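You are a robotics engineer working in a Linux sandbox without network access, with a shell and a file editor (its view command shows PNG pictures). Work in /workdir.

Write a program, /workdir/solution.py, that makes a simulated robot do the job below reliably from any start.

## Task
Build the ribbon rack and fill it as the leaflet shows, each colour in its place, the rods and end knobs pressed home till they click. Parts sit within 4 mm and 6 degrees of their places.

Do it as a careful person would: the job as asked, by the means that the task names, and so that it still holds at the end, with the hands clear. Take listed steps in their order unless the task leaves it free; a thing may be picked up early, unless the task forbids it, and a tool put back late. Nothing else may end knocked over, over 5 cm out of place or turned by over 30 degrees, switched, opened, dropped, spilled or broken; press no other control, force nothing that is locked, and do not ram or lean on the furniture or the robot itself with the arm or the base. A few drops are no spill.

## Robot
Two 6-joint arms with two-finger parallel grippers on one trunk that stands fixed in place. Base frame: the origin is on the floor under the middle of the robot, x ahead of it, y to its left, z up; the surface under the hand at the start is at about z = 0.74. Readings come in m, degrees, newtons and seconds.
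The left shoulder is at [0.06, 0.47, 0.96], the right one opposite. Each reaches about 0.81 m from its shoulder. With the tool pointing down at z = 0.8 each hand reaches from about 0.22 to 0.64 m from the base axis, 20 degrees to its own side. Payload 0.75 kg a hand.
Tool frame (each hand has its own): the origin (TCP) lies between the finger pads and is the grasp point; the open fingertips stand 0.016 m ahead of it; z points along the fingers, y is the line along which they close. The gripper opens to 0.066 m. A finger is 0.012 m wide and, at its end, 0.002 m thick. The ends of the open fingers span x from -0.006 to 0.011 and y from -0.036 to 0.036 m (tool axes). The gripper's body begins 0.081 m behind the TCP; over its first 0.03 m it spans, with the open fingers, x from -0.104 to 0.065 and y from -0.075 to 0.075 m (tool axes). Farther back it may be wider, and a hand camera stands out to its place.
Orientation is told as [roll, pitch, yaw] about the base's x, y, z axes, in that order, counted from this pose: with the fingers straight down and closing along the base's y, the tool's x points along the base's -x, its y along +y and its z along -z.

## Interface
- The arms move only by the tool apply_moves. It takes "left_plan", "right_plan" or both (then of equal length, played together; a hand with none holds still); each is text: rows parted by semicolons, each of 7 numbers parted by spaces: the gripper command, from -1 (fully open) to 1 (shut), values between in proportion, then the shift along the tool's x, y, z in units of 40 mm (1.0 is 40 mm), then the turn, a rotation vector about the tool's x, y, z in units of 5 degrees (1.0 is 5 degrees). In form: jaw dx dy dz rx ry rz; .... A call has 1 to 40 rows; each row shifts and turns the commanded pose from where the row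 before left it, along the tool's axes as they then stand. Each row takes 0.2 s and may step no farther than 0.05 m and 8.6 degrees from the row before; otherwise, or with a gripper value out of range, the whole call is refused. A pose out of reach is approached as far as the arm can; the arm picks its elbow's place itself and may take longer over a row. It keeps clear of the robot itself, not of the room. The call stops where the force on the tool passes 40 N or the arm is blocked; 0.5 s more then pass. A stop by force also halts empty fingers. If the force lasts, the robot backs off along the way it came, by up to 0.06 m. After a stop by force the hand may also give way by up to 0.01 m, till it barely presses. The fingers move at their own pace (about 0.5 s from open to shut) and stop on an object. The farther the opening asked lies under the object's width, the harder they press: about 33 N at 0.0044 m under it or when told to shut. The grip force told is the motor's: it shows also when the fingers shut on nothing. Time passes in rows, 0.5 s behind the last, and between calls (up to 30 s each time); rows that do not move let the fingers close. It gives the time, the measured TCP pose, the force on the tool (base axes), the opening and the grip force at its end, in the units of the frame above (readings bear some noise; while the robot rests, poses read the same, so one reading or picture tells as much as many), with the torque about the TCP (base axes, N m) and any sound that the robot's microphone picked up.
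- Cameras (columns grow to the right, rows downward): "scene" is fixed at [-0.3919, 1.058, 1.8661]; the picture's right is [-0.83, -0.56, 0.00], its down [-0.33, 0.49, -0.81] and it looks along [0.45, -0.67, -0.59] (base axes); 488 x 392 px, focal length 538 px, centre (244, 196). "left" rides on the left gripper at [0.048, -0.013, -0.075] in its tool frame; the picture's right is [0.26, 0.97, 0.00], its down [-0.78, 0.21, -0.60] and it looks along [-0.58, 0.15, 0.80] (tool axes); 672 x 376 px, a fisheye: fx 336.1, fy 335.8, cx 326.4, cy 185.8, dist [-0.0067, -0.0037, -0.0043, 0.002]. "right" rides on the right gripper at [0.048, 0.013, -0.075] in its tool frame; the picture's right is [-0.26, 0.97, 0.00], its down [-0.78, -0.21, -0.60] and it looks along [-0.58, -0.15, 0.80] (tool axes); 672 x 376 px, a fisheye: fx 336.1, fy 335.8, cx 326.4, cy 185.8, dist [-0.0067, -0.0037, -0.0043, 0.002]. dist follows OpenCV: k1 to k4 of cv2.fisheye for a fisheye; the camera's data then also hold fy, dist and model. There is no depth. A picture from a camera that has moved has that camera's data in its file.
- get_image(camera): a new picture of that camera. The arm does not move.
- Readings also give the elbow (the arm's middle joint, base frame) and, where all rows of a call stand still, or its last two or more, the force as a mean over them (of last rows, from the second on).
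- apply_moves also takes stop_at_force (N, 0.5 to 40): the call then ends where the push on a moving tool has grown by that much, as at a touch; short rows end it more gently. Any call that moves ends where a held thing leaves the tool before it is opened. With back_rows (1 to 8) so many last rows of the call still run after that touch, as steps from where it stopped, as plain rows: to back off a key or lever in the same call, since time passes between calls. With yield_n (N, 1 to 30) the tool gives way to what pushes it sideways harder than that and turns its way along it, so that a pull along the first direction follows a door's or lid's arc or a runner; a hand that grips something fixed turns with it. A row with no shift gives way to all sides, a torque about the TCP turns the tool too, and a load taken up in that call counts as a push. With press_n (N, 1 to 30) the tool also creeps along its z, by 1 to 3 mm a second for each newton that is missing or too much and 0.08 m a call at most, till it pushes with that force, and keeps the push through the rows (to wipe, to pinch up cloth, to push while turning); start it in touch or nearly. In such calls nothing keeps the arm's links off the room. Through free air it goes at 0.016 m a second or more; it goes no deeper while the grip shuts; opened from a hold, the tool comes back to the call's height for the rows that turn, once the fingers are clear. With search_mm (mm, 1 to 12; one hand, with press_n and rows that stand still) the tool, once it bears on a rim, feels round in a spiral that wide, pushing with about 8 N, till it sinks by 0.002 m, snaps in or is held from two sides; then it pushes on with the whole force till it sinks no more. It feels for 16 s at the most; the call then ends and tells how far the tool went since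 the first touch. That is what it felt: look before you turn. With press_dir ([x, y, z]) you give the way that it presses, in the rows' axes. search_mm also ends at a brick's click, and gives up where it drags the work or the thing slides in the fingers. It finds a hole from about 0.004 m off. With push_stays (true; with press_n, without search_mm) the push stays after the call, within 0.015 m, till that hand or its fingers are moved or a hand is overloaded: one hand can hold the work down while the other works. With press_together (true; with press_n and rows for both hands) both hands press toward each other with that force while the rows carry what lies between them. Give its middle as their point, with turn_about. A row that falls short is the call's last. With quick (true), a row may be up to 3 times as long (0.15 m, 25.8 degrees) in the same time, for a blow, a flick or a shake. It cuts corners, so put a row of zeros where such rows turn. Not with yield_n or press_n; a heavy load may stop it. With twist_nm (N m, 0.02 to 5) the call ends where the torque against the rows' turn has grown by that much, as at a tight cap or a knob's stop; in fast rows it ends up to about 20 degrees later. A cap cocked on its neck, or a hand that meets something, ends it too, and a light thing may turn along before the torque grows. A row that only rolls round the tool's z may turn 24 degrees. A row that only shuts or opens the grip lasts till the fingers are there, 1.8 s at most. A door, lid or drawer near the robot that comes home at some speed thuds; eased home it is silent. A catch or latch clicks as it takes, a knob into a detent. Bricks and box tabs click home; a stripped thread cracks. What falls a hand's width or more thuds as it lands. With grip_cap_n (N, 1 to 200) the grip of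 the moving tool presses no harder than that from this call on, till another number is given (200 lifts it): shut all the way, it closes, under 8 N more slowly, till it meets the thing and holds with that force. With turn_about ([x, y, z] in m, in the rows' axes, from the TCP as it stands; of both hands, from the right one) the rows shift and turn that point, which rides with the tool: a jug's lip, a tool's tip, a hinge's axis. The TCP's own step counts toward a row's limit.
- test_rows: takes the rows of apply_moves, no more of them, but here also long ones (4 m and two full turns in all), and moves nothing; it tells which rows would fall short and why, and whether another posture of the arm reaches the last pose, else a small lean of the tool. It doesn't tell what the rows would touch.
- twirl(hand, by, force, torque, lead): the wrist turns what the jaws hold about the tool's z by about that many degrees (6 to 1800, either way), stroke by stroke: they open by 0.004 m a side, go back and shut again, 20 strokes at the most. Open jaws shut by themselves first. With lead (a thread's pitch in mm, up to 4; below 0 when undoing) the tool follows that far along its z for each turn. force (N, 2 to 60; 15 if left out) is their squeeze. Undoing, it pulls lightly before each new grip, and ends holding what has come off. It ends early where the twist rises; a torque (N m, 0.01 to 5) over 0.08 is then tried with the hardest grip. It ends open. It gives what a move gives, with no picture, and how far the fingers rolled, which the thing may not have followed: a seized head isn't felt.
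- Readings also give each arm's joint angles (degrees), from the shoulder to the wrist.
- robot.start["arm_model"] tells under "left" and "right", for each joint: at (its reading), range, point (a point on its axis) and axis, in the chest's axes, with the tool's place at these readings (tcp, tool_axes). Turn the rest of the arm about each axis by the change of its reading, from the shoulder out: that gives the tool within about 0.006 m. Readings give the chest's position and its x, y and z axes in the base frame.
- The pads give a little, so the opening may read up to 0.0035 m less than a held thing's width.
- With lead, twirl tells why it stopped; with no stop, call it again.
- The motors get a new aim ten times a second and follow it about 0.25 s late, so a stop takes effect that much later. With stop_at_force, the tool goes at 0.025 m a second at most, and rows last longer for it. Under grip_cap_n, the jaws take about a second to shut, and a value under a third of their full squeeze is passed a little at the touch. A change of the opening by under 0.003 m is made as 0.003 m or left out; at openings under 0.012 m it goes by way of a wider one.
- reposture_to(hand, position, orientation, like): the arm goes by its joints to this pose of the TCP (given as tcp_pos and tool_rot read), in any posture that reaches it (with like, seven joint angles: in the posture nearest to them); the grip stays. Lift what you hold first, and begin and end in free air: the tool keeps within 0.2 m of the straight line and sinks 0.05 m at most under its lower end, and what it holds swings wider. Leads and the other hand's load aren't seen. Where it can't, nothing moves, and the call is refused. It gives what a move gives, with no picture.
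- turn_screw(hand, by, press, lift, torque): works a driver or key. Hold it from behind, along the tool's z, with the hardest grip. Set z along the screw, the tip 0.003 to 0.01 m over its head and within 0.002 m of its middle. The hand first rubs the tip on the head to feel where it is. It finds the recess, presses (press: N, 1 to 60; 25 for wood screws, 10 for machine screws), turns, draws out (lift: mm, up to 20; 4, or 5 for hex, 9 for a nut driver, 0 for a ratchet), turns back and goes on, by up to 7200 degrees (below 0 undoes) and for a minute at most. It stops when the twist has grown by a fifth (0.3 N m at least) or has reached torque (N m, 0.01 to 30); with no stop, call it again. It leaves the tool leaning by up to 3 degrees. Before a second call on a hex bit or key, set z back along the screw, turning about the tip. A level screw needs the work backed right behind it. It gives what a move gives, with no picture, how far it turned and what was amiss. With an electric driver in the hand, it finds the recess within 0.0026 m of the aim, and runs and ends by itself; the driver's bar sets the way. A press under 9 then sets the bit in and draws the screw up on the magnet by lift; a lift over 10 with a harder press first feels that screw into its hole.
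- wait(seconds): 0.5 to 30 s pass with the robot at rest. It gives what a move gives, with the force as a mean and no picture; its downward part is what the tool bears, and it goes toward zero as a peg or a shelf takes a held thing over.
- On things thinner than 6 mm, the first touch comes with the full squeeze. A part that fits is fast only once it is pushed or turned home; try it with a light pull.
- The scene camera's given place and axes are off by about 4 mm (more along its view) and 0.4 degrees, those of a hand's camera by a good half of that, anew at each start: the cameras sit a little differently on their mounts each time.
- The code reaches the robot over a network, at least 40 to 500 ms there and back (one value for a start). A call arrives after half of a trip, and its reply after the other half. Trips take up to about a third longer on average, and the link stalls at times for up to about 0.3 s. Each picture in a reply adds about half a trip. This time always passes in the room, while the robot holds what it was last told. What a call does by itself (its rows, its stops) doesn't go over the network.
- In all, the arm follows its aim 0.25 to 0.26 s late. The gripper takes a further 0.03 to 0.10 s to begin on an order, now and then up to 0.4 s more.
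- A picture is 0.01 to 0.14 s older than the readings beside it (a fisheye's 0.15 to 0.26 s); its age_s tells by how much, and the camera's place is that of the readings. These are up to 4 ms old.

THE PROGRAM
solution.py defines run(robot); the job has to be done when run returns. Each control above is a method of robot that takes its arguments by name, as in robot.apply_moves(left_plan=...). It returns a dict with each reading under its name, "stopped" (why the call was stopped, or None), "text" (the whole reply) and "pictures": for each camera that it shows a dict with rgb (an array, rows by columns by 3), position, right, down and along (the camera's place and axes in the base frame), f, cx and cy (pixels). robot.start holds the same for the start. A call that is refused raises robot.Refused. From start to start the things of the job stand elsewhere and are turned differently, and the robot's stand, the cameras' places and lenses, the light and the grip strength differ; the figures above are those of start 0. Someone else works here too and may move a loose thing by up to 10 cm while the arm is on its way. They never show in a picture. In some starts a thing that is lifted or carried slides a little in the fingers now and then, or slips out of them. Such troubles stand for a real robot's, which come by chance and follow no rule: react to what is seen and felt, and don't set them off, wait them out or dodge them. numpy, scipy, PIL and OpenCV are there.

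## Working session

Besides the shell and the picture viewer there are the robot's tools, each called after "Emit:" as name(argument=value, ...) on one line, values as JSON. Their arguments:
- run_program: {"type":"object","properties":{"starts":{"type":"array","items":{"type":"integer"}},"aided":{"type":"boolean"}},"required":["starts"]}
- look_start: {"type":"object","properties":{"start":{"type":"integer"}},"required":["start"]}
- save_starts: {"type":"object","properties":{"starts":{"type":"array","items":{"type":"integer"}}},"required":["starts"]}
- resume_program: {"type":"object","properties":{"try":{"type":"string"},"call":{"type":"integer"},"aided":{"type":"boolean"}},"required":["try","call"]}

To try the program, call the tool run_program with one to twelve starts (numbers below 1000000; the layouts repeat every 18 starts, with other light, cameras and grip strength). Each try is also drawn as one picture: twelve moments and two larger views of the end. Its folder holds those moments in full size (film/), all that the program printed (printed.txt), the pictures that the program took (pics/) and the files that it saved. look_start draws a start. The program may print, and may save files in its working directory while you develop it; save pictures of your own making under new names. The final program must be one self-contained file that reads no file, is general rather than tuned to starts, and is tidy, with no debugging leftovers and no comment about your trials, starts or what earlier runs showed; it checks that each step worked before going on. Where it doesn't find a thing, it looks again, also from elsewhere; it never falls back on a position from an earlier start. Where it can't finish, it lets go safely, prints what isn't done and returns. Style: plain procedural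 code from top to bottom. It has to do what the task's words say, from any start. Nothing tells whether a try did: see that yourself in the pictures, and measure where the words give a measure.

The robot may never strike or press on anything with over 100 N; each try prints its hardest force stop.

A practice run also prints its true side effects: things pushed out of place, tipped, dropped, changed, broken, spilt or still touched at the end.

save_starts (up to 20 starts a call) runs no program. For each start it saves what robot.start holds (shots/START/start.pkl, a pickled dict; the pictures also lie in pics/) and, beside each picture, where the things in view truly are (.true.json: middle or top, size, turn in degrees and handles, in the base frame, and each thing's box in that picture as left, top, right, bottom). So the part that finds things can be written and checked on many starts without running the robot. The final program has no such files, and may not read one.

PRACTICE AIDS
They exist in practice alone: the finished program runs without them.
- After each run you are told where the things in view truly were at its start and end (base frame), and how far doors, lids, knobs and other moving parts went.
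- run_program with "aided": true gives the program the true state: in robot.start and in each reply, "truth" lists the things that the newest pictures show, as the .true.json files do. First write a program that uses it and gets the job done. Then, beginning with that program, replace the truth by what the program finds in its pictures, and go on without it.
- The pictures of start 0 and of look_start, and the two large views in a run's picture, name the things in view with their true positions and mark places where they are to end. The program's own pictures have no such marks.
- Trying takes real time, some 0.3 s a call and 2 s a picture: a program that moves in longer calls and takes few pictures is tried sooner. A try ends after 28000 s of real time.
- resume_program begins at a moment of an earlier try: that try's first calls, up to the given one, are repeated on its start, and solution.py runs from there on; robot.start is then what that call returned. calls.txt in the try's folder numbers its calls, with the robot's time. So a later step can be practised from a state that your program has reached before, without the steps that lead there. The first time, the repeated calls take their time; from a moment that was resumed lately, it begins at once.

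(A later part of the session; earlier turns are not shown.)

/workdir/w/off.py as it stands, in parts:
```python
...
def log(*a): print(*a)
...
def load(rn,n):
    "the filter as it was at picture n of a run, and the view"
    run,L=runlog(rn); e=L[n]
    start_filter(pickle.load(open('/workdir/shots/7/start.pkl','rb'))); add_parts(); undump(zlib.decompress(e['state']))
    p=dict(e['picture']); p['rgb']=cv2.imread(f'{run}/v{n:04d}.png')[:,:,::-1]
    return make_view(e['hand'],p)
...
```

Emit:
run_program(starts=[360,361,362,363,364,365,366,367,368,369,370,371])

```text
start 360: the program ran to its end; ended at 1137 s after 609 calls; force stops 0; side effects: none; picture: runs/052_start360/film.png
truly, at the start (base frame, m): rack base middle [0.453, -0.11, 0.754], turned -103.0 degrees; rack upright middle [0.458, 0.303, 0.828], turned -3.0 degrees; ribbon spool middle [0.446, -0.364, 0.774], turned -3.0 degrees; ribbon spool middle [0.541, -0.425, 0.774], turned -3.0 degrees; ribbon spool middle [0.348, -0.359, 0.774], turned -3.0 degrees; ribbon spool middle [0.547, -0.313, 0.774], turned -3.0 degrees; ribbon spool middle [0.44, -0.476, 0.774], turned -3.0 degrees; ribbon spool middle [0.345, -0.415, 0.774], turned -3.0 degrees; ribbon spool middle [0.544, -0.369, 0.774], turned -3.0 degrees; ribbon spool middle [0.343, -0.471, 0.774], turned -3.0 degrees; ribbon spool middle [0.449, -0.308, 0.774], turned -3.0 degrees; ribbon spool middle [0.538, -0.481, 0.774], turned -3.0 degrees; ribbon spool middle [0.351, -0.303, 0.774], turned -3.0 degrees; ribbon spool middle [0.443, -0.42, 0.774], turned -3.0 degrees; guide bar middle [0.335, 0.163, 0.766], turned -132.0 degrees; long rod middle [0.572, 0.184, 0.762], turned -3.0 degrees
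truly, at the end (base frame, m): rack base middle [0.398, -0.05, 0.754], turned -98.0 degrees; rack upright middle [0.424, 0.021, 0.828], turned -8.0 degrees; ribbon spool middle [0.349, 0.006, 0.807], turned 171.0 degrees; ribbon spool middle [0.347, -0.012, 0.807], turned -9.0 degrees; ribbon spool middle [0.343, -0.03, 0.807], turned 171.0 degrees; ribbon spool middle [0.34, -0.048, 0.807], turned -9.0 degrees; ribbon spool middle [0.338, -0.067, 0.806], turned -9.0 degrees; ribbon spool middle [0.42, -0.005, 0.842], turned 171.0 degrees; ribbon spool middle [0.411, -0.061, 0.841], turned 171.0 degrees; ribbon spool middle [0.415, -0.042, 0.842], turned -9.0 degrees; ribbon spool middle [0.417, -0.023, 0.842], turned 171.0 degrees; ribbon spool middle [0.485, -0.053, 0.877], turned -9.0 degrees; ribbon spool middle [0.488, -0.036, 0.877], turned 172.0 degrees; ribbon spool middle [0.49, -0.018, 0.877], turned 171.0 degrees; guide bar middle [0.293, -0.044, 0.776], turned -98.0 degrees; end knob middle [0.335, -0.087, 0.808], turned 177.0 degrees
The rack is built and filled.
calls 609 real 2704

start 361: the program ran to its end; ended at 1015 s after 584 calls; force stops 0; side effects: none; picture: runs/052_start361/film.png
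truly, at the start (base frame, m): rack base middle [0.507, -0.037, 0.754], turned -100.0 degrees; rack upright middle [0.481, 0.385, 0.828], turned -4.0 degrees; ribbon spool middle [0.482, -0.292, 0.774], turned -7.0 degrees; ribbon spool middle [0.572, -0.361, 0.774], turned -7.0 degrees; ribbon spool middle [0.384, -0.28, 0.774], turned -7.0 degrees; ribbon spool middle [0.586, -0.249, 0.774], turned -7.0 degrees; ribbon spool middle [0.467, -0.403, 0.774], turned -7.0 degrees; ribbon spool middle [0.377, -0.335, 0.774], turned -7.0 degrees; ribbon spool middle [0.579, -0.305, 0.774], turned -7.0 degrees; ribbon spool middle [0.37, -0.391, 0.774], turned -7.0 degrees; ribbon spool middle [0.489, -0.237, 0.774], turned -7.0 degrees; ribbon spool middle [0.564, -0.416, 0.774], turned -7.0 degrees; ribbon spool middle [0.392, -0.224, 0.774], turned -7.0 degrees; ribbon spool middle [0.474, -0.348, 0.774], turned -7.0 degrees; guide bar middle [0.362, 0.272, 0.768], turned -94.0 degrees; long rod middle [0.593, 0.264, 0.762], turned -4.0 degrees
truly, at the end (base frame, m): rack base middle [0.407, -0.049, 0.754], turned -98.0 degrees; rack upright middle [0.432, 0.022, 0.828], turned -8.0 degrees; ribbon spool middle [0.357, 0.006, 0.808], turned -10.0 degrees; ribbon spool middle [0.355, -0.012, 0.807], turned -9.0 degrees; ribbon spool middle [0.351, -0.031, 0.807], turned 172.0 degrees; ribbon spool middle [0.349, -0.049, 0.807], turned -8.0 degrees; ribbon spool middle [0.347, -0.067, 0.806], turned -7.0 degrees; ribbon spool middle [0.428, -0.004, 0.842], turned 172.0 degrees; ribbon spool middle [0.42, -0.058, 0.842], turned -8.0 degrees; ribbon spool middle [0.424, -0.04, 0.842], turned -7.0 degrees; ribbon spool middle [0.425, -0.022, 0.842], turned -8.0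 degrees; ribbon spool middle [0.494, -0.052, 0.877], turned -8.0 degrees; ribbon spool middle [0.496, -0.033, 0.877], turned -8.0 degrees; ribbon spool middle [0.499, -0.015, 0.878], turned 172.0 degrees; guide bar middle [0.302, -0.045, 0.776], turned -98.0 degrees; end knob middle [0.344, -0.087, 0.808], turned 176.0 degrees
The rack is built and filled.
calls 584 real 2309

start 362: the program ran to its end; ended at 1090 s after 638 calls; force stops 0; side effects: none; picture: runs/052_start362/film.png
truly, at the start (base frame, m): rack base middle [0.438, -0.009, 0.754], turned 100.0 degrees; rack upright middle [0.466, 0.37, 0.828], turned 0.0 degrees; ribbon spool middle [0.442, -0.31, 0.774], turned 8.0 degrees; ribbon spool middle [0.546, -0.352, 0.774], turned 8.0 degrees; ribbon spool middle [0.345, -0.323, 0.774], turned 8.0 degrees; ribbon spool middle [0.531, -0.241, 0.774], turned 8.0 degrees; ribbon spool middle [0.457, -0.421, 0.774], turned 8.0 degrees; ribbon spool middle [0.352, -0.378, 0.774], turned 8.0 degrees; ribbon spool middle [0.539, -0.297, 0.774], turned 8.0 degrees; ribbon spool middle [0.359, -0.434, 0.774], turned 8.0 degrees; ribbon spool middle [0.434, -0.254, 0.774], turned 8.0 degrees; ribbon spool middle [0.554, -0.408, 0.774], turned 8.0 degrees; ribbon spool middle [0.337, -0.267, 0.774], turned 8.0 degrees; ribbon spool middle [0.449, -0.365, 0.774], turned 8.0 degrees; guide bar middle [0.314, 0.312, 0.753], turned 86.0 degrees; long rod middle [0.586, 0.256, 0.762], turned 0.0 degrees
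truly, at the end (base frame, m): rack base middle [0.399, -0.044, 0.754], turned -93.0 degrees; rack upright middle [0.418, 0.029, 0.828], turned -3.0 degrees; ribbon spool middle [0.344, 0.006, 0.807], turned 176.0 degrees; ribbon spool middle [0.343, -0.012, 0.807], turned -3.0 degrees; ribbon spool middle [0.342, -0.03, 0.807], turned -3.0 degrees; ribbon spool middle [0.341, -0.048, 0.807], turned -3.0 degrees; ribbon spool middle [0.341, -0.066, 0.806], turned -3.0 degrees; ribbon spool middle [0.416, 0.002, 0.842], turned 177.0 degrees; ribbon spool middle [0.414, -0.052, 0.842], turned 177.0 degrees; ribbon spool middle [0.415, -0.034, 0.842], turned -3.0 degrees; ribbon spool middle [0.415, -0.016, 0.842], turned -3.0 degrees; ribbon spool middle [0.487, -0.038, 0.877], turned -3.0 degrees; ribbon spool middle [0.487, -0.02, 0.877], turned -3.0 degrees; ribbon spool middle [0.487, -0.002, 0.877], turned -3.0 degrees; guide bar middle [0.294, -0.048, 0.776], turned -93.0 degrees; end knob middle [0.34, -0.087, 0.808], turned -5.0 degrees
base: the base is not where it was
The rack is built and filled.
calls 638 real 2536

start 363: the program ran to its end; ended at 1112 s after 592 calls; force stops 0; side effects: none; picture: runs/052_start363/film.png
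truly, at the start (base frame, m): rack base middle [0.427, -0.083, 0.754], turned -24.0 degrees; rack upright middle [0.451, 0.335, 0.828], turned -1.0 degrees; ribbon spool middle [0.438, -0.375, 0.774], turned 4.0 degrees; ribbon spool middle [0.54, -0.424, 0.774], turned 4.0 degrees; ribbon spool middle [0.34, -0.382, 0.774], turned 4.0 degrees; ribbon spool middle [0.532, -0.312, 0.774], turned 4.0 degrees; ribbon spool middle [0.446, -0.487, 0.774], turned 4.0 degrees; ribbon spool middle [0.344, -0.438, 0.774], turned 4.0 degrees; ribbon spool middle [0.536, -0.368, 0.774], turned 4.0 degrees; ribbon spool middle [0.348, -0.494, 0.774], turned 4.0 degrees; ribbon spool middle [0.434, -0.319, 0.774], turned 4.0 degrees; ribbon spool middle [0.544, -0.479, 0.774], turned 4.0 degrees; ribbon spool middle [0.336, -0.326, 0.774], turned 4.0 degrees; ribbon spool middle [0.442, -0.431, 0.774], turned 4.0 degrees; guide bar middle [0.331, 0.253, 0.766], turned -55.0 degrees; long rod middle [0.568, 0.219, 0.762], turned -1.0 degrees
truly, at the end (base frame, m): rack base middle [0.385, -0.039, 0.754], turned -104.0 degrees; rack upright middle [0.419, 0.029, 0.828], turned -14.0 degrees; ribbon spool middle [0.342, 0.022, 0.807], turned -14.0 degrees; ribbon spool middle [0.337, 0.004, 0.807], turned -15.0 degrees; ribbon spool middle [0.333, -0.014, 0.807], turned -14.0 degrees; ribbon spool middle [0.328, -0.031, 0.807], turned -14.0 degrees; ribbon spool middle [0.324, -0.049, 0.806], turned -15.0 degrees; ribbon spool middle [0.412, 0.003, 0.843], turned 165.0 degrees; ribbon spool middle [0.398, -0.049, 0.842], turned 165.0 degrees; ribbon spool middle [0.403, -0.032, 0.842], turned -15.0 degrees; ribbon spool middle [0.408, -0.014, 0.842], turned 167.0 degrees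; ribbon spool middle [0.472, -0.051, 0.877], turned 166.0 degrees; ribbon spool middle [0.476, -0.033, 0.877], turned 166.0 degrees; ribbon spool middle [0.481, -0.016, 0.877], turned -14.0 degrees; guide bar middle [0.281, -0.022, 0.776], turned 76.0 degrees; long rod middle [0.334, -0.009, 0.809], turned -25.0 degrees
The rack is built and filled.
calls 592 real 2501

start 364: the program ran to its end; ended at 1047 s after 632 calls; force stops 0; side effects: none; picture: runs/052_start364/film.png
truly, at the start (base frame, m): rack base middle [0.475, -0.083, 0.754], turned -91.0 degrees; rack upright middle [0.516, 0.37, 0.828], turned 0.0 degrees; ribbon spool middle [0.487, -0.324, 0.774], turned -8.0 degrees; ribbon spool middle [0.577, -0.392, 0.774], turned -8.0 degrees; ribbon spool middle [0.39, -0.311, 0.774], turned -8.0 degrees; ribbon spool middle [0.592, -0.281, 0.774], turned -8.0 degrees; ribbon spool middle [0.472, -0.435, 0.774], turned -8.0 degrees; ribbon spool middle [0.383, -0.366, 0.774], turned -8.0 degrees; ribbon spool middle [0.584, -0.336, 0.774], turned -8.0 degrees; ribbon spool middle [0.375, -0.422, 0.774], turned -8.0 degrees; ribbon spool middle [0.495, -0.268, 0.774], turned -8.0 degrees; ribbon spool middle [0.57, -0.447, 0.774], turned -8.0 degrees; ribbon spool middle [0.397, -0.255, 0.774], turned -8.0 degrees; ribbon spool middle [0.48, -0.379, 0.774], turned -8.0 degrees; guide bar middle [0.355, 0.213, 0.763], turned -75.0 degrees; long rod middle [0.636, 0.256, 0.762], turned 0.0 degrees
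truly, at the end (base frame, m): rack base middle [0.424, -0.063, 0.754], turned -96.0 degrees; rack upright middle [0.447, 0.009, 0.828], turned -6.0 degrees; ribbon spool middle [0.372, -0.011, 0.808], turned -7.0 degrees; ribbon spool middle [0.37, -0.029, 0.807], turned 174.0 degrees; ribbon spool middle [0.368, -0.047, 0.807], turned 174.0 degrees; ribbon spool middle [0.366, -0.064, 0.807], turned 174.0 degrees; ribbon spool middle [0.366, -0.083, 0.806], turned -5.0 degrees; ribbon spool middle [0.444, -0.018, 0.842], turned 174.0 degrees; ribbon spool middle [0.438, -0.073, 0.842], turned -6.0 degrees; ribbon spool middle [0.44, -0.054, 0.842], turned -6.0 degrees; ribbon spool middle [0.442, -0.036, 0.842], turned 174.0 degrees; ribbon spool middle [0.512, -0.063, 0.877], turned -5.0 degrees; ribbon spool middle [0.514, -0.045, 0.877], turned -6.0 degrees; ribbon spool middle [0.515, -0.027, 0.877], turned -6.0 degrees; guide bar middle [0.319, -0.063, 0.776], turned 84.0 degrees; end knob middle [0.363, -0.104, 0.808], turned 146.0 degrees
bar: the bar is not where it was
The rack is built and filled.
calls 632 real 2334

start 365: the program ran to its end; ended at 1281 s after 637 calls; force stops 0; side effects: none; picture: runs/052_start365/film.png
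truly, at the start (base frame, m): rack base middle [0.389, -0.001, 0.754], turned -169.0 degrees; rack upright middle [0.416, 0.42, 0.828], turned 0.0 degrees; ribbon spool middle [0.417, -0.286, 0.774], turned 3.0 degrees; ribbon spool middle [0.518, -0.338, 0.774], turned 3.0 degrees; ribbon spool middle [0.319, -0.29, 0.774], turned 3.0 degrees; ribbon spool middle [0.513, -0.226, 0.774], turned 3.0 degrees; ribbon spool middle [0.422, -0.398, 0.774], turned 3.0 degrees; ribbon spool middle [0.322, -0.346, 0.774], turned 3.0 degrees; ribbon spool middle [0.515, -0.282, 0.774], turned 3.0 degrees; ribbon spool middle [0.324, -0.402, 0.774], turned 3.0 degrees; ribbon spool middle [0.415, -0.23, 0.774], turned 3.0 degrees; ribbon spool middle [0.52, -0.393, 0.774], turned 3.0 degrees; ribbon spool middle [0.317, -0.234, 0.774], turned 3.0 degrees; ribbon spool middle [0.42, -0.342, 0.774], turned 3.0 degrees; guide bar middle [0.261, 0.222, 0.763], turned 72.0 degrees; long rod middle [0.536, 0.306, 0.762], turned 0.0 degrees
truly, at the end (base frame, m): rack base middle [0.373, -0.037, 0.754], turned -108.0 degrees; rack upright middle [0.41, 0.029, 0.828], turned -18.0 degrees; ribbon spool middle [0.333, 0.026, 0.808], turned 162.0 degrees; ribbon spool middle [0.327, 0.009, 0.807], turned -18.0 degrees; ribbon spool middle [0.322, -0.008, 0.807], turned 162.0 degrees; ribbon spool middle [0.317, -0.025, 0.807], turned -18.0 degrees; ribbon spool middle [0.311, -0.043, 0.806], turned -18.0 degrees; ribbon spool middle [0.401, 0.003, 0.842], turned 162.0 degrees; ribbon spool middle [0.384, -0.048, 0.842], turned 162.0 degrees; ribbon spool middle [0.39, -0.031, 0.842], turned 162.0 degrees; ribbon spool middle [0.396, -0.014, 0.842], turned -18.0 degrees; ribbon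 spool middle [0.458, -0.054, 0.877], turned -18.0 degrees; ribbon spool middle [0.463, -0.037, 0.877], turned 162.0 degrees; ribbon spool middle [0.469, -0.02, 0.877], turned -18.0 degrees; guide bar middle [0.27, -0.014, 0.776], turned 72.0 degrees; long rod middle [0.323, -0.004, 0.809], turned 160.0 degrees
The rack is built and filled.
calls 637 real 2623

start 366: the program ran to its end; ended at 1719 s after 794 calls; force stops 0; side effects: spool rack bar on the floor; picture: runs/052_start366/film.png
truly, at the start (base frame, m): rack base middle [0.434, -0.023, 0.754], turned -103.0 degrees; rack upright middle [0.448, 0.394, 0.828], turned 3.0 degrees; ribbon spool middle [0.459, -0.285, 0.774], turned -2.0 degrees; ribbon spool middle [0.554, -0.345, 0.774], turned -2.0 degrees; ribbon spool middle [0.361, -0.281, 0.774], turned -2.0 degrees; ribbon spool middle [0.559, -0.233, 0.774], turned -2.0 degrees; ribbon spool middle [0.454, -0.397, 0.774], turned -2.0 degrees; ribbon spool middle [0.358, -0.337, 0.774], turned -2.0 degrees; ribbon spool middle [0.557, -0.289, 0.774], turned -2.0 degrees; ribbon spool middle [0.356, -0.393, 0.774], turned -2.0 degrees; ribbon spool middle [0.461, -0.229, 0.774], turned -2.0 degrees; ribbon spool middle [0.552, -0.4, 0.774], turned -2.0 degrees; ribbon spool middle [0.363, -0.225, 0.774], turned -2.0 degrees; ribbon spool middle [0.456, -0.341, 0.774], turned -2.0 degrees; guide bar middle [0.317, 0.39, 0.763], turned -79.0 degrees; long rod middle [0.572, 0.285, 0.762], turned 3.0 degrees
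truly, at the end (base frame, m): rack base middle [0.382, -0.039, 0.754], turned -98.0 degrees; rack upright middle [0.407, 0.032, 0.828], turned -8.0 degrees; ribbon spool middle [0.333, 0.016, 0.808], turned -9.0 degrees; ribbon spool middle [0.329, -0.002, 0.807], turned -9.0 degrees; ribbon spool middle [0.327, -0.019, 0.807], turned -9.0 degrees; ribbon spool middle [0.325, -0.037, 0.807], turned 171.0 degrees; ribbon spool middle [0.322, -0.056, 0.806], turned 172.0 degrees; ribbon spool middle [0.403, 0.005, 0.842], turned 172.0 degrees; ribbon spool middle [0.396, -0.048, 0.842], turned 172.0 degrees; ribbon spool middle [0.398, -0.03, 0.842], turned 172.0 degrees; ribbon spool middle [0.401, -0.012, 0.842], turned -8.0 degrees; ribbon spool middle [0.469, -0.042, 0.877], turned -7.0 degrees; ribbon spool middle [0.471, -0.024, 0.877], turned -8.0 degrees; ribbon spool middle [0.474, -0.005, 0.878], turned 172.0 degrees; end knob middle [0.319, -0.077, 0.808], turned -10.0 degrees; end knob middle [0.393, -0.069, 0.843], turned -10.0 degrees
bar: the bar is not where it was
bar: the bar is not in sight
bar: the bar is not in sight
bar: the bar is not in sight
bar: the bar is not in sight
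bar: the bar is not in sight
Given up: the bar would not go in.
Not done: bar
calls 794 real 3109

start 367: the program ran to its end; ended at 1141 s after 601 calls; force stops 0; side effects: none; picture: runs/052_start367/film.png
truly, at the start (base frame, m): rack base middle [0.439, -0.089, 0.754], turned -92.0 degrees; rack upright middle [0.447, 0.315, 0.828], turned -3.0 degrees; ribbon spool middle [0.437, -0.386, 0.774], turned -1.0 degrees; ribbon spool middle [0.534, -0.444, 0.774], turned -1.0 degrees; ribbon spool middle [0.339, -0.384, 0.774], turned -1.0 degrees; ribbon spool middle [0.536, -0.332, 0.774], turned -1.0 degrees; ribbon spool middle [0.435, -0.498, 0.774], turned -1.0 degrees; ribbon spool middle [0.338, -0.44, 0.774], turned -1.0 degrees; ribbon spool middle [0.535, -0.388, 0.774], turned -1.0 degrees; ribbon spool middle [0.337, -0.496, 0.774], turned -1.0 degrees; ribbon spool middle [0.438, -0.33, 0.774], turned -1.0 degrees; ribbon spool middle [0.533, -0.5, 0.774], turned -1.0 degrees; ribbon spool middle [0.34, -0.328, 0.774], turned -1.0 degrees; ribbon spool middle [0.436, -0.442, 0.774], turned -1.0 degrees; guide bar middle [0.329, 0.202, 0.768], turned -93.0 degrees; long rod middle [0.56, 0.195, 0.762], turned -3.0 degrees
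truly, at the end (base frame, m): rack base middle [0.415, -0.048, 0.754], turned -96.0 degrees; rack upright middle [0.438, 0.024, 0.828], turned -6.0 degrees; ribbon spool middle [0.364, 0.006, 0.807], turned 173.0 degrees; ribbon spool middle [0.361, -0.012, 0.807], turned -6.0 degrees; ribbon spool middle [0.36, -0.03, 0.807], turned 173.0 degrees; ribbon spool middle [0.357, -0.048, 0.807], turned -6.0 degrees; ribbon spool middle [0.356, -0.069, 0.806], turned -6.0 degrees; ribbon spool middle [0.435, -0.003, 0.843], turned 174.0 degrees; ribbon spool middle [0.429, -0.058, 0.842], turned -6.0 degrees; ribbon spool middle [0.431, -0.039, 0.842], turned 174.0 degrees; ribbon spool middle [0.432, -0.021, 0.842], turned 174.0 degrees; ribbon spool middle [0.502, -0.047, 0.877], turned -6.0 degrees; ribbon spool middle [0.504, -0.028, 0.877], turned 174.0 degrees; ribbon spool middle [0.506, -0.011, 0.877], turned -6.0 degrees; guide bar middle [0.31, -0.047, 0.776], turned -96.0 degrees; end knob middle [0.354, -0.088, 0.808], turned 180.0 degrees
The rack is built and filled.
calls 601 real 2480

start 368: the program ran to its end; ended at 1085 s after 592 calls; force stops 0; side effects: none; picture: runs/052_start368/film.png
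truly, at the start (base frame, m): rack base middle [0.461, -0.036, 0.754], turned -73.0 degrees; rack upright middle [0.457, 0.393, 0.828], turned -12.0 degrees; ribbon spool middle [0.449, -0.323, 0.774], turned 5.0 degrees; ribbon spool middle [0.552, -0.37, 0.774], turned 5.0 degrees; ribbon spool middle [0.352, -0.333, 0.774], turned 5.0 degrees; ribbon spool middle [0.542, -0.258, 0.774], turned 5.0 degrees; ribbon spool middle [0.46, -0.435, 0.774], turned 5.0 degrees; ribbon spool middle [0.357, -0.388, 0.774], turned 5.0 degrees; ribbon spool middle [0.547, -0.314, 0.774], turned 5.0 degrees; ribbon spool middle [0.363, -0.444, 0.774], turned 5.0 degrees; ribbon spool middle [0.444, -0.268, 0.774], turned 5.0 degrees; ribbon spool middle [0.558, -0.426, 0.774], turned 5.0 degrees; ribbon spool middle [0.347, -0.277, 0.774], turned 5.0 degrees; ribbon spool middle [0.455, -0.379, 0.774], turned 5.0 degrees; guide bar middle [0.303, 0.325, 0.763], turned 54.0 degrees; long rod middle [0.55, 0.257, 0.762], turned -12.0 degrees
truly, at the end (base frame, m): rack base middle [0.403, -0.047, 0.754], turned -101.0 degrees; rack upright middle [0.432, 0.023, 0.828], turned -11.0 degrees; ribbon spool middle [0.357, 0.011, 0.807], turned -11.0 degrees; ribbon spool middle [0.352, -0.007, 0.807], turned -11.0 degrees; ribbon spool middle [0.349, -0.025, 0.807], turned -11.0 degrees; ribbon spool middle [0.346, -0.042, 0.807], turned 169.0 degrees; ribbon spool middle [0.343, -0.06, 0.806], turned -11.0 degrees; ribbon spool middle [0.427, -0.003, 0.842], turned 169.0 degrees; ribbon spool middle [0.416, -0.057, 0.842], turned 169.0 degrees; ribbon spool middle [0.42, -0.039, 0.842], turned 169.0 degrees; ribbon spool middle [0.423, -0.021, 0.842], turned 169.0 degrees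; ribbon spool middle [0.49, -0.054, 0.877], turned 169.0 degrees; ribbon spool middle [0.494, -0.036, 0.877], turned 170.0 degrees; ribbon spool middle [0.497, -0.018, 0.877], turned 169.0 degrees; guide bar middle [0.298, -0.037, 0.776], turned 79.0 degrees; long rod middle [0.35, -0.02, 0.809], turned 167.0 degrees
bar: the bar is not where it was
The rack is built and filled.
calls 592 real 2430

start 369: the program ran to its end; ended at 1052 s after 600 calls; force stops 0; side effects: none; picture: runs/052_start369/film.png
truly, at the start (base frame, m): rack base middle [0.471, -0.061, 0.754], turned -88.0 degrees; rack upright middle [0.467, 0.356, 0.828], turned -2.0 degrees; ribbon spool middle [0.455, -0.312, 0.774], turned 5.0 degrees; ribbon spool middle [0.558, -0.359, 0.774], turned 5.0 degrees; ribbon spool middle [0.357, -0.321, 0.774], turned 5.0 degrees; ribbon spool middle [0.547, -0.248, 0.774], turned 5.0 degrees; ribbon spool middle [0.465, -0.424, 0.774], turned 5.0 degrees; ribbon spool middle [0.363, -0.377, 0.774], turned 5.0 degrees; ribbon spool middle [0.553, -0.303, 0.774], turned 5.0 degrees; ribbon spool middle [0.368, -0.433, 0.774], turned 5.0 degrees; ribbon spool middle [0.45, -0.257, 0.774], turned 5.0 degrees; ribbon spool middle [0.563, -0.415, 0.774], turned 5.0 degrees; ribbon spool middle [0.352, -0.266, 0.774], turned 5.0 degrees; ribbon spool middle [0.46, -0.368, 0.774], turned 5.0 degrees; guide bar middle [0.332, 0.169, 0.76], turned 118.0 degrees; long rod middle [0.582, 0.238, 0.762], turned -2.0 degrees
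truly, at the end (base frame, m): rack base middle [0.391, -0.049, 0.754], turned -98.0 degrees; rack upright middle [0.417, 0.022, 0.828], turned -8.0 degrees; ribbon spool middle [0.342, 0.006, 0.808], turned -9.0 degrees; ribbon spool middle [0.339, -0.012, 0.807], turned -8.0 degrees; ribbon spool middle [0.336, -0.03, 0.807], turned 172.0 degrees; ribbon spool middle [0.334, -0.048, 0.807], turned -8.0 degrees; ribbon spool middle [0.332, -0.066, 0.806], turned -8.0 degrees; ribbon spool middle [0.412, -0.005, 0.842], turned 172.0 degrees; ribbon spool middle [0.405, -0.058, 0.842], turned -8.0 degrees; ribbon spool middle [0.408, -0.041, 0.842], turned -8.0 degrees; ribbon spool middle [0.41, -0.023, 0.842], turned -8.0 degrees; ribbon spool middle [0.479, -0.052, 0.877], turned -8.0 degrees; ribbon spool middle [0.481, -0.034, 0.877], turned -8.0 degrees; ribbon spool middle [0.484, -0.016, 0.877], turned -8.0 degrees; guide bar middle [0.286, -0.044, 0.776], turned 82.0 degrees; end knob middle [0.329, -0.087, 0.808], turned -10.0 degrees
The rack is built and filled.
calls 600 real 2417

start 370: the program ran to its end; ended at 1067 s after 591 calls; force stops 0; side effects: none; picture: runs/052_start370/film.png
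truly, at the start (base frame, m): rack base middle [0.477, -0.037, 0.754], turned -66.0 degrees; rack upright middle [0.51, 0.387, 0.828], turned 0.0 degrees; ribbon spool middle [0.485, -0.336, 0.774], turned -3.0 degrees; ribbon spool middle [0.58, -0.396, 0.774], turned -3.0 degrees; ribbon spool middle [0.387, -0.331, 0.774], turned -3.0 degrees; ribbon spool middle [0.585, -0.284, 0.774], turned -3.0 degrees; ribbon spool middle [0.479, -0.448, 0.774], turned -3.0 degrees; ribbon spool middle [0.384, -0.387, 0.774], turned -3.0 degrees; ribbon spool middle [0.582, -0.34, 0.774], turned -3.0 degrees; ribbon spool middle [0.381, -0.443, 0.774], turned -3.0 degrees; ribbon spool middle [0.487, -0.28, 0.774], turned -3.0 degrees; ribbon spool middle [0.577, -0.452, 0.774], turned -3.0 degrees; ribbon spool middle [0.389, -0.275, 0.774], turned -3.0 degrees; ribbon spool middle [0.482, -0.392, 0.774], turned -3.0 degrees; guide bar middle [0.381, 0.333, 0.766], turned -95.0 degrees; long rod middle [0.63, 0.273, 0.762], turned 0.0 degrees
truly, at the end (base frame, m): rack base middle [0.418, -0.027, 0.754], turned -99.0 degrees; rack upright middle [0.445, 0.044, 0.828], turned -9.0 degrees; ribbon spool middle [0.37, 0.029, 0.807], turned -10.0 degrees; ribbon spool middle [0.366, 0.012, 0.807], turned -9.0 degrees; ribbon spool middle [0.363, -0.006, 0.807], turned -9.0 degrees; ribbon spool middle [0.36, -0.024, 0.807], turned 171.0 degrees; ribbon spool middle [0.358, -0.042, 0.806], turned -9.0 degrees; ribbon spool middle [0.44, 0.017, 0.842], turned 171.0 degrees; ribbon spool middle [0.431, -0.038, 0.842], turned 171.0 degrees; ribbon spool middle [0.434, -0.02, 0.842], turned -9.0 degrees; ribbon spool middle [0.437, -0.001, 0.842], turned -9.0 degrees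; ribbon spool middle [0.506, -0.032, 0.877], turned -9.0 degrees; ribbon spool middle [0.509, -0.014, 0.877], turned -10.0 degrees; ribbon spool middle [0.511, 0.004, 0.877], turned -9.0 degrees; guide bar middle [0.313, -0.02, 0.776], turned 81.0 degrees; end knob middle [0.354, -0.064, 0.808], turned 169.0 degrees
The rack is built and filled.
calls 591 real 2398

start 371: the program ran to its end; ended at 963 s after 589 calls; force stops 0; side effects: none; picture: runs/052_start371/film.png
truly, at the start (base frame, m): rack base middle [0.464, -0.067, 0.754], turned -98.0 degrees; rack upright middle [0.456, 0.379, 0.828], turned 1.0 degrees; ribbon spool middle [0.473, -0.308, 0.774], turned 0.0 degrees; ribbon spool middle [0.572, -0.363, 0.774], turned 0.0 degrees; ribbon spool middle [0.375, -0.308, 0.774], turned 0.0 degrees; ribbon spool middle [0.571, -0.251, 0.774], turned 0.0 degrees; ribbon spool middle [0.474, -0.42, 0.774], turned 0.0 degrees; ribbon spool middle [0.376, -0.364, 0.774], turned 0.0 degrees; ribbon spool middle [0.571, -0.307, 0.774], turned 0.0 degrees; ribbon spool middle [0.376, -0.42, 0.774], turned 0.0 degrees; ribbon spool middle [0.473, -0.252, 0.774], turned 0.0 degrees; ribbon spool middle [0.572, -0.419, 0.774], turned 0.0 degrees; ribbon spool middle [0.375, -0.252, 0.774], turned 0.0 degrees; ribbon spool middle [0.474, -0.364, 0.774], turned 0.0 degrees; guide bar middle [0.329, 0.199, 0.763], turned -39.0 degrees; long rod middle [0.577, 0.267, 0.762], turned 1.0 degrees
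truly, at the end (base frame, m): rack base middle [0.391, -0.039, 0.754], turned -95.0 degrees; rack upright middle [0.412, 0.033, 0.828], turned -5.0 degrees; ribbon spool middle [0.339, 0.013, 0.807], turned -6.0 degrees; ribbon spool middle [0.336, -0.005, 0.807], turned -5.0 degrees; ribbon spool middle [0.335, -0.023, 0.807], turned 175.0 degrees; ribbon spool middle [0.333, -0.041, 0.807], turned -5.0 degrees; ribbon spool middle [0.331, -0.059, 0.806], turned -5.0 degrees; ribbon spool middle [0.41, 0.006, 0.842], turned 174.0 degrees; ribbon spool middle [0.405, -0.048, 0.842], turned -5.0 degrees; ribbon spool middle [0.406, -0.03, 0.842], turned -5.0 degrees; ribbon spool middle [0.408, -0.012, 0.842], turned -5.0 degrees; ribbon spool middle [0.479, -0.038, 0.877], turned -5.0 degrees; ribbon spool middle [0.48, -0.02, 0.877], turned -5.0 degrees; ribbon spool middle [0.481, -0.002, 0.877], turned -5.0 degrees; guide bar middle [0.285, -0.04, 0.776], turned 85.0 degrees; end knob middle [0.33, -0.081, 0.808], turned -7.0 degrees
The rack is built and filled.
calls 589 real 2237
```

```bash
cd /workdir/w; L=../runs/052_start366/log.txt; grep -n -E "==|TROUBLE|STOP|GIVEN|heard" $L | grep -v -E "spool|knob" | cut -c1-160 | head -30; echo; grep -n -o -E "^  #[0-9]+ . see.* bar:[0-9]+/[0-9.]+" $L | sed -E 's/ see.* bar:/ /' | awk '{printf "%s%s:%s  ",$2,$3,$4}' | cut -c1-2500; echo; grep -n "try bar" $L | head -5 | cut -c1-150
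```

```text
30:== surveyed call 21
50:== based call 36
59:== held upright call 43
86:== done upright call 64
106:== held rod 1 call 81
134:  #103   heard: snap
144:== done rod 1 call 107
164:== held rod 2 call 124
192:  #146   heard: snap
202:== done rod 2 call 150
222:== held rod 3 call 167
253:  #190   heard: snap
263:== done rod 3 call 194
597:  #437   heard: snap
614:  #447   heard: thud, thud
616:  #448   heard: thud
654:  #479   heard: snap
747:  #542   heard: snap
758:TROUBLE bar the bar is not where it was
810:TROUBLE bar the bar is not in sight
884:TROUBLE bar the bar is not in sight
949:TROUBLE bar the bar is not in sight
1033:TROUBLE bar the bar is not in sight
1108:TROUBLE bar the bar is not in sight
1109:GIVEN UP the bar would not go in
1112:== end call 794

#19l:96/0.98  #21l:96/0.91  #21l:96/0.91  #84l:53/0.99  #86l:53/0.99  #89l:53/0.99  #92l:53/0.99  #95l:53/0.99  #127l:26/0.96  #129l:27/1.00  #132l:27/1.00  #135l:26/0.99  #138l:27/0.99  #152l:33/1.00  #203r:21/1.00  #205r:21/1.00  #207r:23/0.96  #211r:31/0.94  #220r:24/1.00  #222r:24/1.00  #224r:24/0.92  #228r:26/0.88  #245r:17/0.81  #263r:18/0.83  #280r:8/0.88  #314r:6/0.83  #331r:7/1.00  #348r:9/1.00  #401l:42/0.95  #403l:70/0.96  #419l:21/0.95  #421l:21/0.90  #424l:21/1.00  #427l:21/1.00  #430l:21/1.00  #546l:41/0.00  #554l:98/0.00  #554l:98/0.00  #556l:84/0.00  #558l:69/0.00  #560l:91/0.01  #560l:109/0.56  #562l:94/0.00  #572r:25/0.68  #594l:98/0.00  #596l:80/0.00  #598l:95/0.00  #600l:61/0.00  #602l:74/0.00  #604l:65/0.61  #608l:37/0.00  #612r:47/0.60  #616r:58/0.80  #618r:116/0.18  #618r:27/0.56  #620r:98/0.65  #620r:38/0.58  #622r:116/0.39  #622r:23/0.70  #624r:72/0.88  #624r:72/0.87  #626r:118/0.21  #626r:22/0.68  #628r:101/0.64  #628r:44/0.50  #630r:117/0.40  #630r:23/0.70  #634r:9/0.32  #634r:4/0.50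  #646r:78/0.38  #646r:43/0.30  #648r:84/0.60  #648r:48/0.62  #650r:80/0.30  #650r:82/0.40  #652r:77/0.31  #652r:42/0.47  #654r:21/0.52  #656r:41/0.37  #658r:29/0.31  #658r:29/0.31  #660l:19/0.78  #660l:20/0.70  #662r:99/0.04  #662r:84/0.50  #664r:121/0.27  #666r:120/0.26  #666r:50/0.44  #678l:95/0.53  #684r:54/0.31  #686r:37/0.35  #688r:80/0.30  #690l:50/0.64  #692r:86/0.30  #692r:22/0.77  #695r:33/0.87  #697r:4/0.00  #697r:10/0.19  #699r:6/0.18  #701r:4/0.00  #701r:46/0.61  #703r:73/0.49  #705r:6/0.33  #705r:24/0.71  #707r:31/0.76  #709r:4/0.00  #711r:6/0.18  #711r:62/0.13  #717r:58/0.92  #719r:116/0.22  #719r:63/0.35  #721r:101/0.62  #721r:69/0.43  #723r:118/0.37  #723r:23/0.74  #725l:11/0.09  #727l:19/0.05  #733l:13/0.15  #737l:109/0.56  #743r:20/0.65  #745r:9/0.44  #747r:21/0.67  #751r:23/0.90  #751r:64/0.42  #753r:39/0.69  #753r:11/1.00  #756r:6/0.17  #764r:6/0.00  #764r:61/0.56  #768r:76/0.89  #770r:123/0.22  #770r:27/0.69  #772r:107/0.19  #772r:42/0.61  #774r:99/0.13  #774r:21/0.71  #778r:18/0.61  #778r:57/0.77  #780r:124/0.23  #780r:26/0.54  #782r:109/0.59  #782r:48/0.46  #784r:115/0.38  #784r:22/0.68  #786l:64/0.54  #788r:14/0.69  #788r:16/0.63  #790l:56/0.54  #792r:73/0.63  

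26:  #19 l see try bar 12 [323. 391. 778.  -3.  -1.  10.] all 96/0.98 mat:71/0.94 base:74/1.00 bar:96/0.98 up:26/0.96 rod1:41/0.78 rod2:36/0.86 rod3:3
29:  #21 l see try bar 13 [323. 391. 777.  -3.  -0.  10.] all 192/0.94 mat:63/0.67 base:67/0.90 bar:96/0.91 up:88/0.95 rod1:40/0.90 rod2:38/0.89 rod3:
767:  #554 l see try bar 1 [324. 391. 776.  -4.  -1.  11.] all 98/0.00 mat:100/0.98 bar:98/0.00
770:  #556 l see try bar 9 [412. 342. 779.   0.   0. 110.] all 0/0.00 mat:52/1.00
773:  #558 l see try bar 5 [476. 392. 779.   0.   0.  50.] all 0/0.00 mat:58/1.00 tray:10/0.80 base:76/0.96 up:59/0.92 s2:12/0.58 s4:8/1.00 s5:7/0.86 
```

View /workdir/runs/052_start366/film.png

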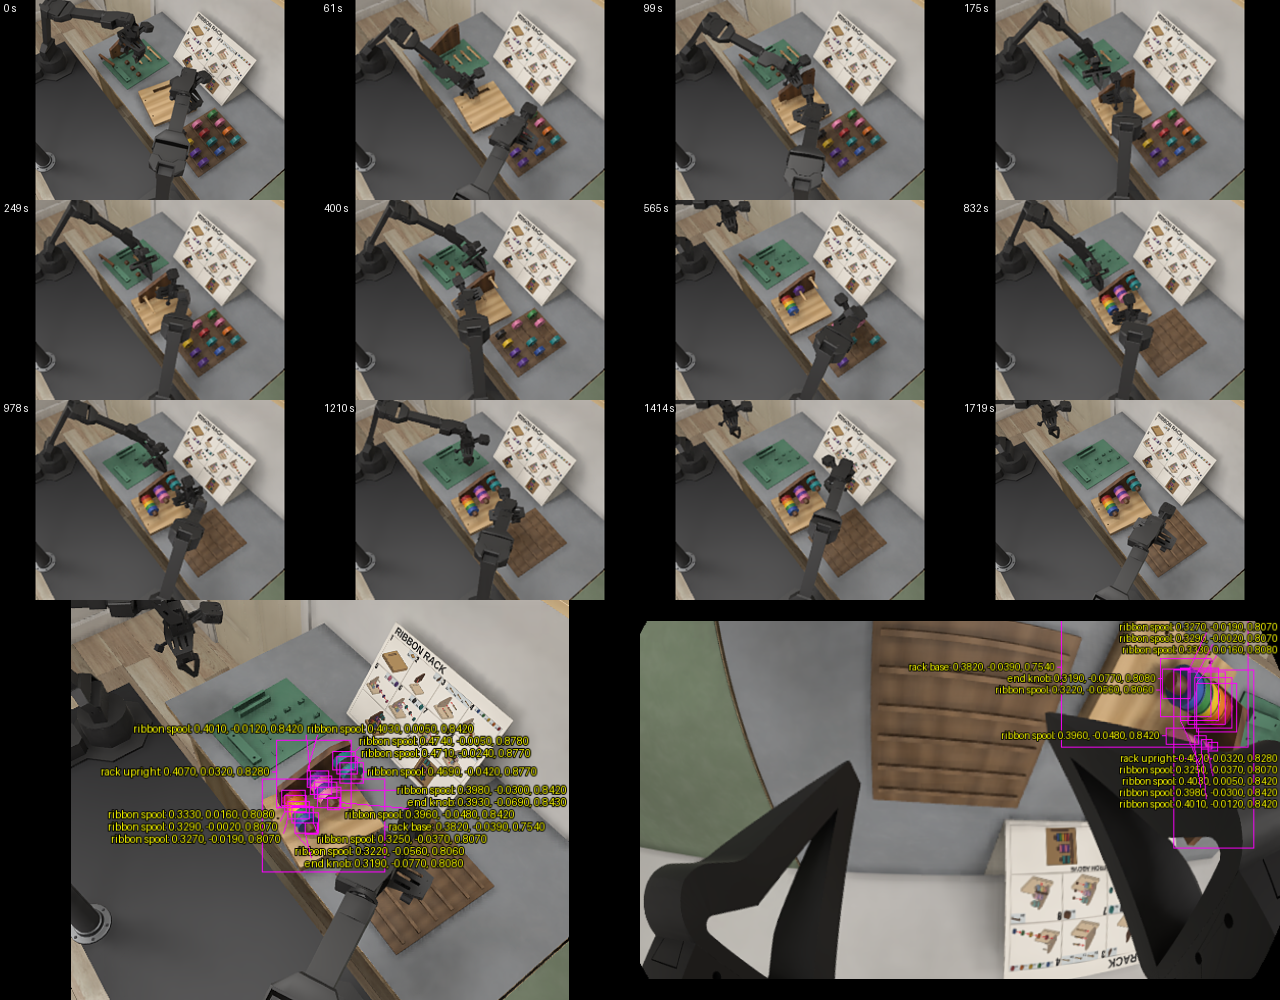

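```bash
cd /workdir/w; L=../runs/052_start366/log.txt; sed -n 596,622p $L | cut -c1-200; python3 - <<'E'
import pickle
L={e['n']:e for e in pickle.load(open('../runs/052_start366/log.pkl','rb'))}
for n in range(440,450):
    e=L[n]; print(n,e['name'],e.get('hand'),[k for k in e.get('kw',{})], e.get('reply',{}).get('left_elbow'), e.get('reply',{}).get('left_joint angles'))
E
cat off.py
```

```text
  #436 l t832 n1 at [347.  65. 819.] err [ 0.3 -0.3  0.3  0.1  0.1 -0.1] F [-3.4, 3.6, 2.2] gap 0.0 g 23.1
  #437   heard: snap
  #437 l t834 n1 at [346.  64. 819.] err [-0.5 -0.3  0.2  0.1  0.1 -0.2] F [1.6, 4.1, -0.9] gap 0.0 g 23.3
  #437 r t834 n1 at [330. -85. 818.] err [ 1.4 -0.2 -0.1 -0.1 -0.1 -0. ] F [-6.4, -11.9, 2.2] gap 24.8 g 33.4
   push 4 short [ 1.5  0.  -0.1 -0.1 -0.1 -0. ]
  #438 l t835 n1 at [348.  66. 819.] err [ 0.9 -0.2  0.3  0.1  0.1 -0.2] F [2.0, -2.8, -3.1] gap 0.0 g 23.2
  #438 r t835 n1 at [330. -85. 818.] err [-0.   0.1 -0.1  0.  -0.   0. ] F [-2.1, -4.2, 0.6] gap 24.8 g 33.2
  #439 r t837 n0 at [330. -85. 818.] err  F [-2.5, -1.1, 0.3] gap 35.7 g 0.0
  #440 r t839 n4 at [ 336. -122.  849.] err [-0.2  1.3 -0.5  0.1  0.2  0.2] F [3.4, 3.1, -3.5] gap 35.7 g 0.1
  #441 r see base:88/1.00 up:58/0.97 knob1:38/1.00 s2:22/1.00 s3:20/0.75 s4:23/1.00 s5:19/1.00 s6:15/0.53 s7:8/1.00 s8:77/1.00 s9:28/0.79 s10:38/0.95 s11:14/0.86
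   placed knob 1 38/1.00 [ 0.5 -0.4  0.2  0.4 -0.  -0.1] base [389.7 -39.9 768.1   0.   -0.1  -8. ]
== done knob 1 call 441
step left knob 2 merit 0.71 G [ -0.   4.  12. 107. 107. -34.] q [  14.   30.  118.   62.   39. -126.]
  #442 l t847 n8 at [413. 304. 822.] err [ 0.1  0.4 -2.2  0.1  0.5 -0.2] F [4.5, -1.7, -2.4] gap 42.6 g 0.0
  #443 l see mat:83/1.00 tray:6/1.00 base:42/0.83 up:57/0.98 knob2:42/0.93 knob3:34/0.96
  #444 l t849 n2 at [416. 280. 790.] err [ 2.  -0.1 -0.6  0.1 -0.   0. ] F [-2.9, 1.8, 2.6] gap 42.6 g 0.1
  #445 l see f-1:75/0.79 mat:75/1.00 tray:7/0.86 base:41/0.61 up:62/1.00 knob2:42/0.88 knob3:30/0.97
  #446 l t851 n3 at [416. 267. 771.] err [ 2.2  0.7 -0.8  0.   0.  -0.1] F [-3.9, 2.2, 2.8] gap 42.6 g 0.0
  #447   heard: thud, thud
  #447 l t853 n0 at [418. 266. 770.] err  F [-0.7, 1.8, 0.8] gap 24.8 g 32.6
  #448   heard: thud
  #448 l t855 n4 at [418. 265. 810.] err [-0.1 -1.  -0.2 -0.1  0.1 -0.3] F [-1.0, -0.1, -3.3] gap 24.8 g 32.3
step right knob 2 merit 0.7 G [   9.  -11.    2.   48. -110. -104.] q [ 39.  22.  99.  91.  46. -54.]
  #449 r t858 n6 at [ 390.  -73. 1018.] err [ 0.5  1.   0.8  0.1 -0.1 -0.4] F [-0.5, -0.4, -3.6] gap 42.8 g 0.2
  #450 l t861 n9 at [ 384.    3. 1002.] err [-4.6 -3.   1.5 -0.2 -0.   0. ] F [0.4, -0.4, -3.2] gap 24.8 g 33.3
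  #451 l see tray:70/1.00 base:29/1.00 knob1:10/0.80 knob2:23/1.00 s8:10/1.00
  #452 r see mat:21/1.00 base:17/1.00 up:48/0.96 rod2:6/0.78 rod3:7/1.00 knob2:31/1.00 knob3:11/1.00 s1:23/0.48 s3:23/1.00 s4:26/1.00 s5:23/1.00 s7:24/0.96 s10:62/0.97 s12:56/0.91
440 apply_moves None ['right_plan'] [0.227, 0.3369, 1.1788] [38.6, 33.0, 0.0, 112.0, 89.9, 44.9, -139.7]
441 get_image right [] None None
442 apply_moves None ['left_plan'] [0.217, 0.4459, 1.221] [8.7, 20.1, 0.0, 121.4, 51.4, 45.5, -123.8]
443 get_image left [] None None
444 apply_moves None ['left_plan'] [0.2398, 0.4299, 1.2039] [12.5, 25.9, 0.0, 120.6, 57.9, 40.3, -128.2]
445 get_image left [] None None
446 apply_moves None ['left_plan'] [0.2531, 0.419, 1.1919] [14.7, 29.5, 0.0, 119.6, 61.7, 38.0, -130.9]
447 apply_moves None ['left_plan'] [0.2531, 0.419, 1.1919] [14.8, 29.5, 0.0, 119.5, 62.1, 37.7, -131.4]
448 apply_moves None ['left_plan'] [0.2271, 0.4261, 1.212] [14.9, 23.2, 0.0, 119.4, 55.2, 41.1, -122.4]
449 apply_moves None ['right_plan'] [0.2269, 0.4257, 1.2128] [14.9, 23.1, 0.0, 119.3, 55.1, 41.1, -122.4]
import sys,pickle,time,os; os.environ['OPENBLAS_NUM_THREADS']='1'; sys.path.insert(0,'/workdir/w')
from mont import mont
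import glob
exec(compile(''.join(open(f).read() for f in sorted(glob.glob('/workdir/w/p[1-9]_*.py'))),'core','exec'))
np.set_printoptions(precision=2,suppress=True,linewidth=170)
def overlay(view,sc=2,text=''):
    im=cv2.resize(np.clip(view['image'][:,:,::-1],0,255).astype(np.uint8),None,fx=sc,fy=sc,interpolation=cv2.INTER_CUBIC)
    for m in view['marks'].values():
        for u0,u1,k,g in m:
            cv2.circle(im,(int((u0+.5)*sc*8-4),int((u1+.5)*sc*8-4)),9,((0,255,0) if k!=1 else (255,255,0)) if g else ((0,0,255) if k!=1 else (255,0,255)),-1,cv2.LINE_AA,3)
    im=cv2.rotate(im,cv2.ROTATE_180); cv2.putText(im,text,(5,18),0,0.6,(0,255,255),1); return im
def sup(view): return ' '.join(f"{n.replace('finger','f').replace('spool ','s').replace(' ','')}:{c:.0f}/{s:.2f}" for n,m in view['marks'].items() for c,s in [support(m)])
class Geo:
    """collects edge residuals and solves for offsets of faces"""
    def __init__(s): s.rows=[]; s.cols={}
    def add(s,v,width=6):
        names=[n for n in v['marks'] if seen(v,n)]
        if not names: return
        e=visible_edges(v,names); eye=v['hand']+' eye'
        off,sc=edge_candidates(v,e,names,np.full(len(e['kind']),float(width)))
        sl=edge_slopes(v,e,[on(eye,n) for n in names])[1][:,:3]*MM
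        for i in range(len(sc)):
            n=names[e['thing'][i]]
            if 'finger' in n or sc[i,0]<0.3 or sc[i,1]>0.7*sc[i,0]: continue
            E=things[n]['shape']['edges']; p=e['local'][i]; d=np.linalg.norm(E[:,:3]-p,axis=1); k=d.argmin(); p=p/MM; kind=n.split()[0]; row={}
            def radial():
                if kind=='bar': c=np.array([0,np.sign(p[1])*50,p[2]])
                elif kind=='upright': c=min([np.array([x,p[1],z]) for x,z in ROD_HOLES],key=lambda c:np.linalg.norm(c-p))
                elif kind=='base': c=np.array([BAR_X,BAR_Y+np.sign(p[1]-BAR_Y)*BAR_LEGS,0])
                else: c=np.array([0,p[1],0])
                return c,unit(p-c),np.linalg.norm(p-c)
            if d[k]<1e-7: faces=[E[k,6:9],E[k,9:12]]
            else: faces=[None]
            for j,f in enumerate(faces):
                c,u,r=radial()
                if f is None or (j==1 and abs(abs(f@u)-1)<1e-4 and r<30 and (kind in('rod','knob','spool') or r<6)):
                    row[kind,'r',round(r,1)]=sl[i]@u
                    if kind in('upright','base'):
                        for a in ((0,2) if kind=='upright' else (0,1)): row[kind,'hole%.0f,%.0f'%(c[0],c[1]),'xyz'[a]]=sl[i][a]
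                else:
                    g=f*np.sign(f[abs(f).argmax()]); row[kind,str(g.round(1)+0),round(g@p,1)]=sl[i]@g
            s.rows.append((row,off[i,0]))
    def solve(s,only=None):
        keys=sorted({k for r,_ in s.rows for k in r},key=str); ix={k:i for i,k in enumerate(keys)}
        A=np.zeros((len(s.rows),len(keys))); b=np.array([o for _,o in s.rows])
        for i,(r,_) in enumerate(s.rows):
            for k,x in r.items(): A[i,ix[k]]=x
        x=np.zeros(len(keys))
        for c in (5,3,2,1,.6,.6):
            w=1/(1+((b-A@x)/c)**2)**2; H=A.T@(A*w[:,None])+np.eye(len(keys))*0.3; x=np.linalg.solve(H,A.T@(w*b))
        sd=np.sqrt(np.diag(np.linalg.inv(H))); last=None
        for k,d,e in zip(keys,x,sd):
            if e<0.6 and (not only or k[0] in only):
                if k[0]!=last: print('\n'+k[0],end=': '); last=k[0]
                print(k[1],k[2],'%+.2f'%d,end=' | ')
        print()
import zlib,types
def undump(b):
    T, A, W = pickle.loads(b)
    new = np.concatenate([np.r_[things[n]['at']] for n in T] + [np.r_[arms[h]['at']] for h in A]); old = np.concatenate([np.r_[t.pop('at')] for t in list(T.values()) + list(A.values())])
    C = np.zeros_like(world['cov']); C[np.ix_(new, new)] = W['cov'][np.ix_(old, old)]; W['cov'] = C
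    for n, t in T.items():
        c = t.pop('colour'); things[n].update(t)
        if c and things[n]['shape']: things[n]['shape']['colour'] = c
    for h in A: arms[h].update(A[h])
    world.update(W)
def log(*a): print(*a)
def mark(t): pass
def state(rn,n):
    run=glob.glob(f'/workdir/runs/{rn}*')[0]
    start_filter(pickle.load(open('/workdir/shots/7/start.pkl','rb'))); add_parts(); undump(open(f'{run}/state{n}.pkl','rb').read()); list_places()
_logs={}
def runlog(rn):
    run=glob.glob(f'/workdir/runs/{rn}*')[0]
    if run not in _logs: _logs[run]={e['n']:e for e in pickle.load(open(run+'/log.pkl','rb'))}
    return run,_logs[run]
def load(rn,n):
    "the filter as it was at picture n of a run, and the view"
    run,L=runlog(rn); e=L[n]
    start_filter(pickle.load(open('/workdir/shots/7/start.pkl','rb'))); add_parts(); undump(zlib.decompress(e['state']))
    p=dict(e['picture']); p['rgb']=cv2.imread(f'{run}/v{n:04d}.png')[:,:,::-1]
    return make_view(e['hand'],p)
def tw(T): return to_twist(T) * np.r_[[1e3] * 3, [1 / DEG] * 3]
def nextview(rn,n):
    "a later picture of a run, on the filter as it is"
    run,L=runlog(rn); e=L[n]; T,A,W=pickle.loads(zlib.decompress(e['state']))
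    for h in HANDS: note_pose(h,A[h]['read']); note_gap(h,A[h]['gap'])
    p=dict(e['picture']); p['rgb']=cv2.imread(f'{run}/v{n:04d}.png')[:,:,::-1]
    return make_view(e['hand'],p)
```

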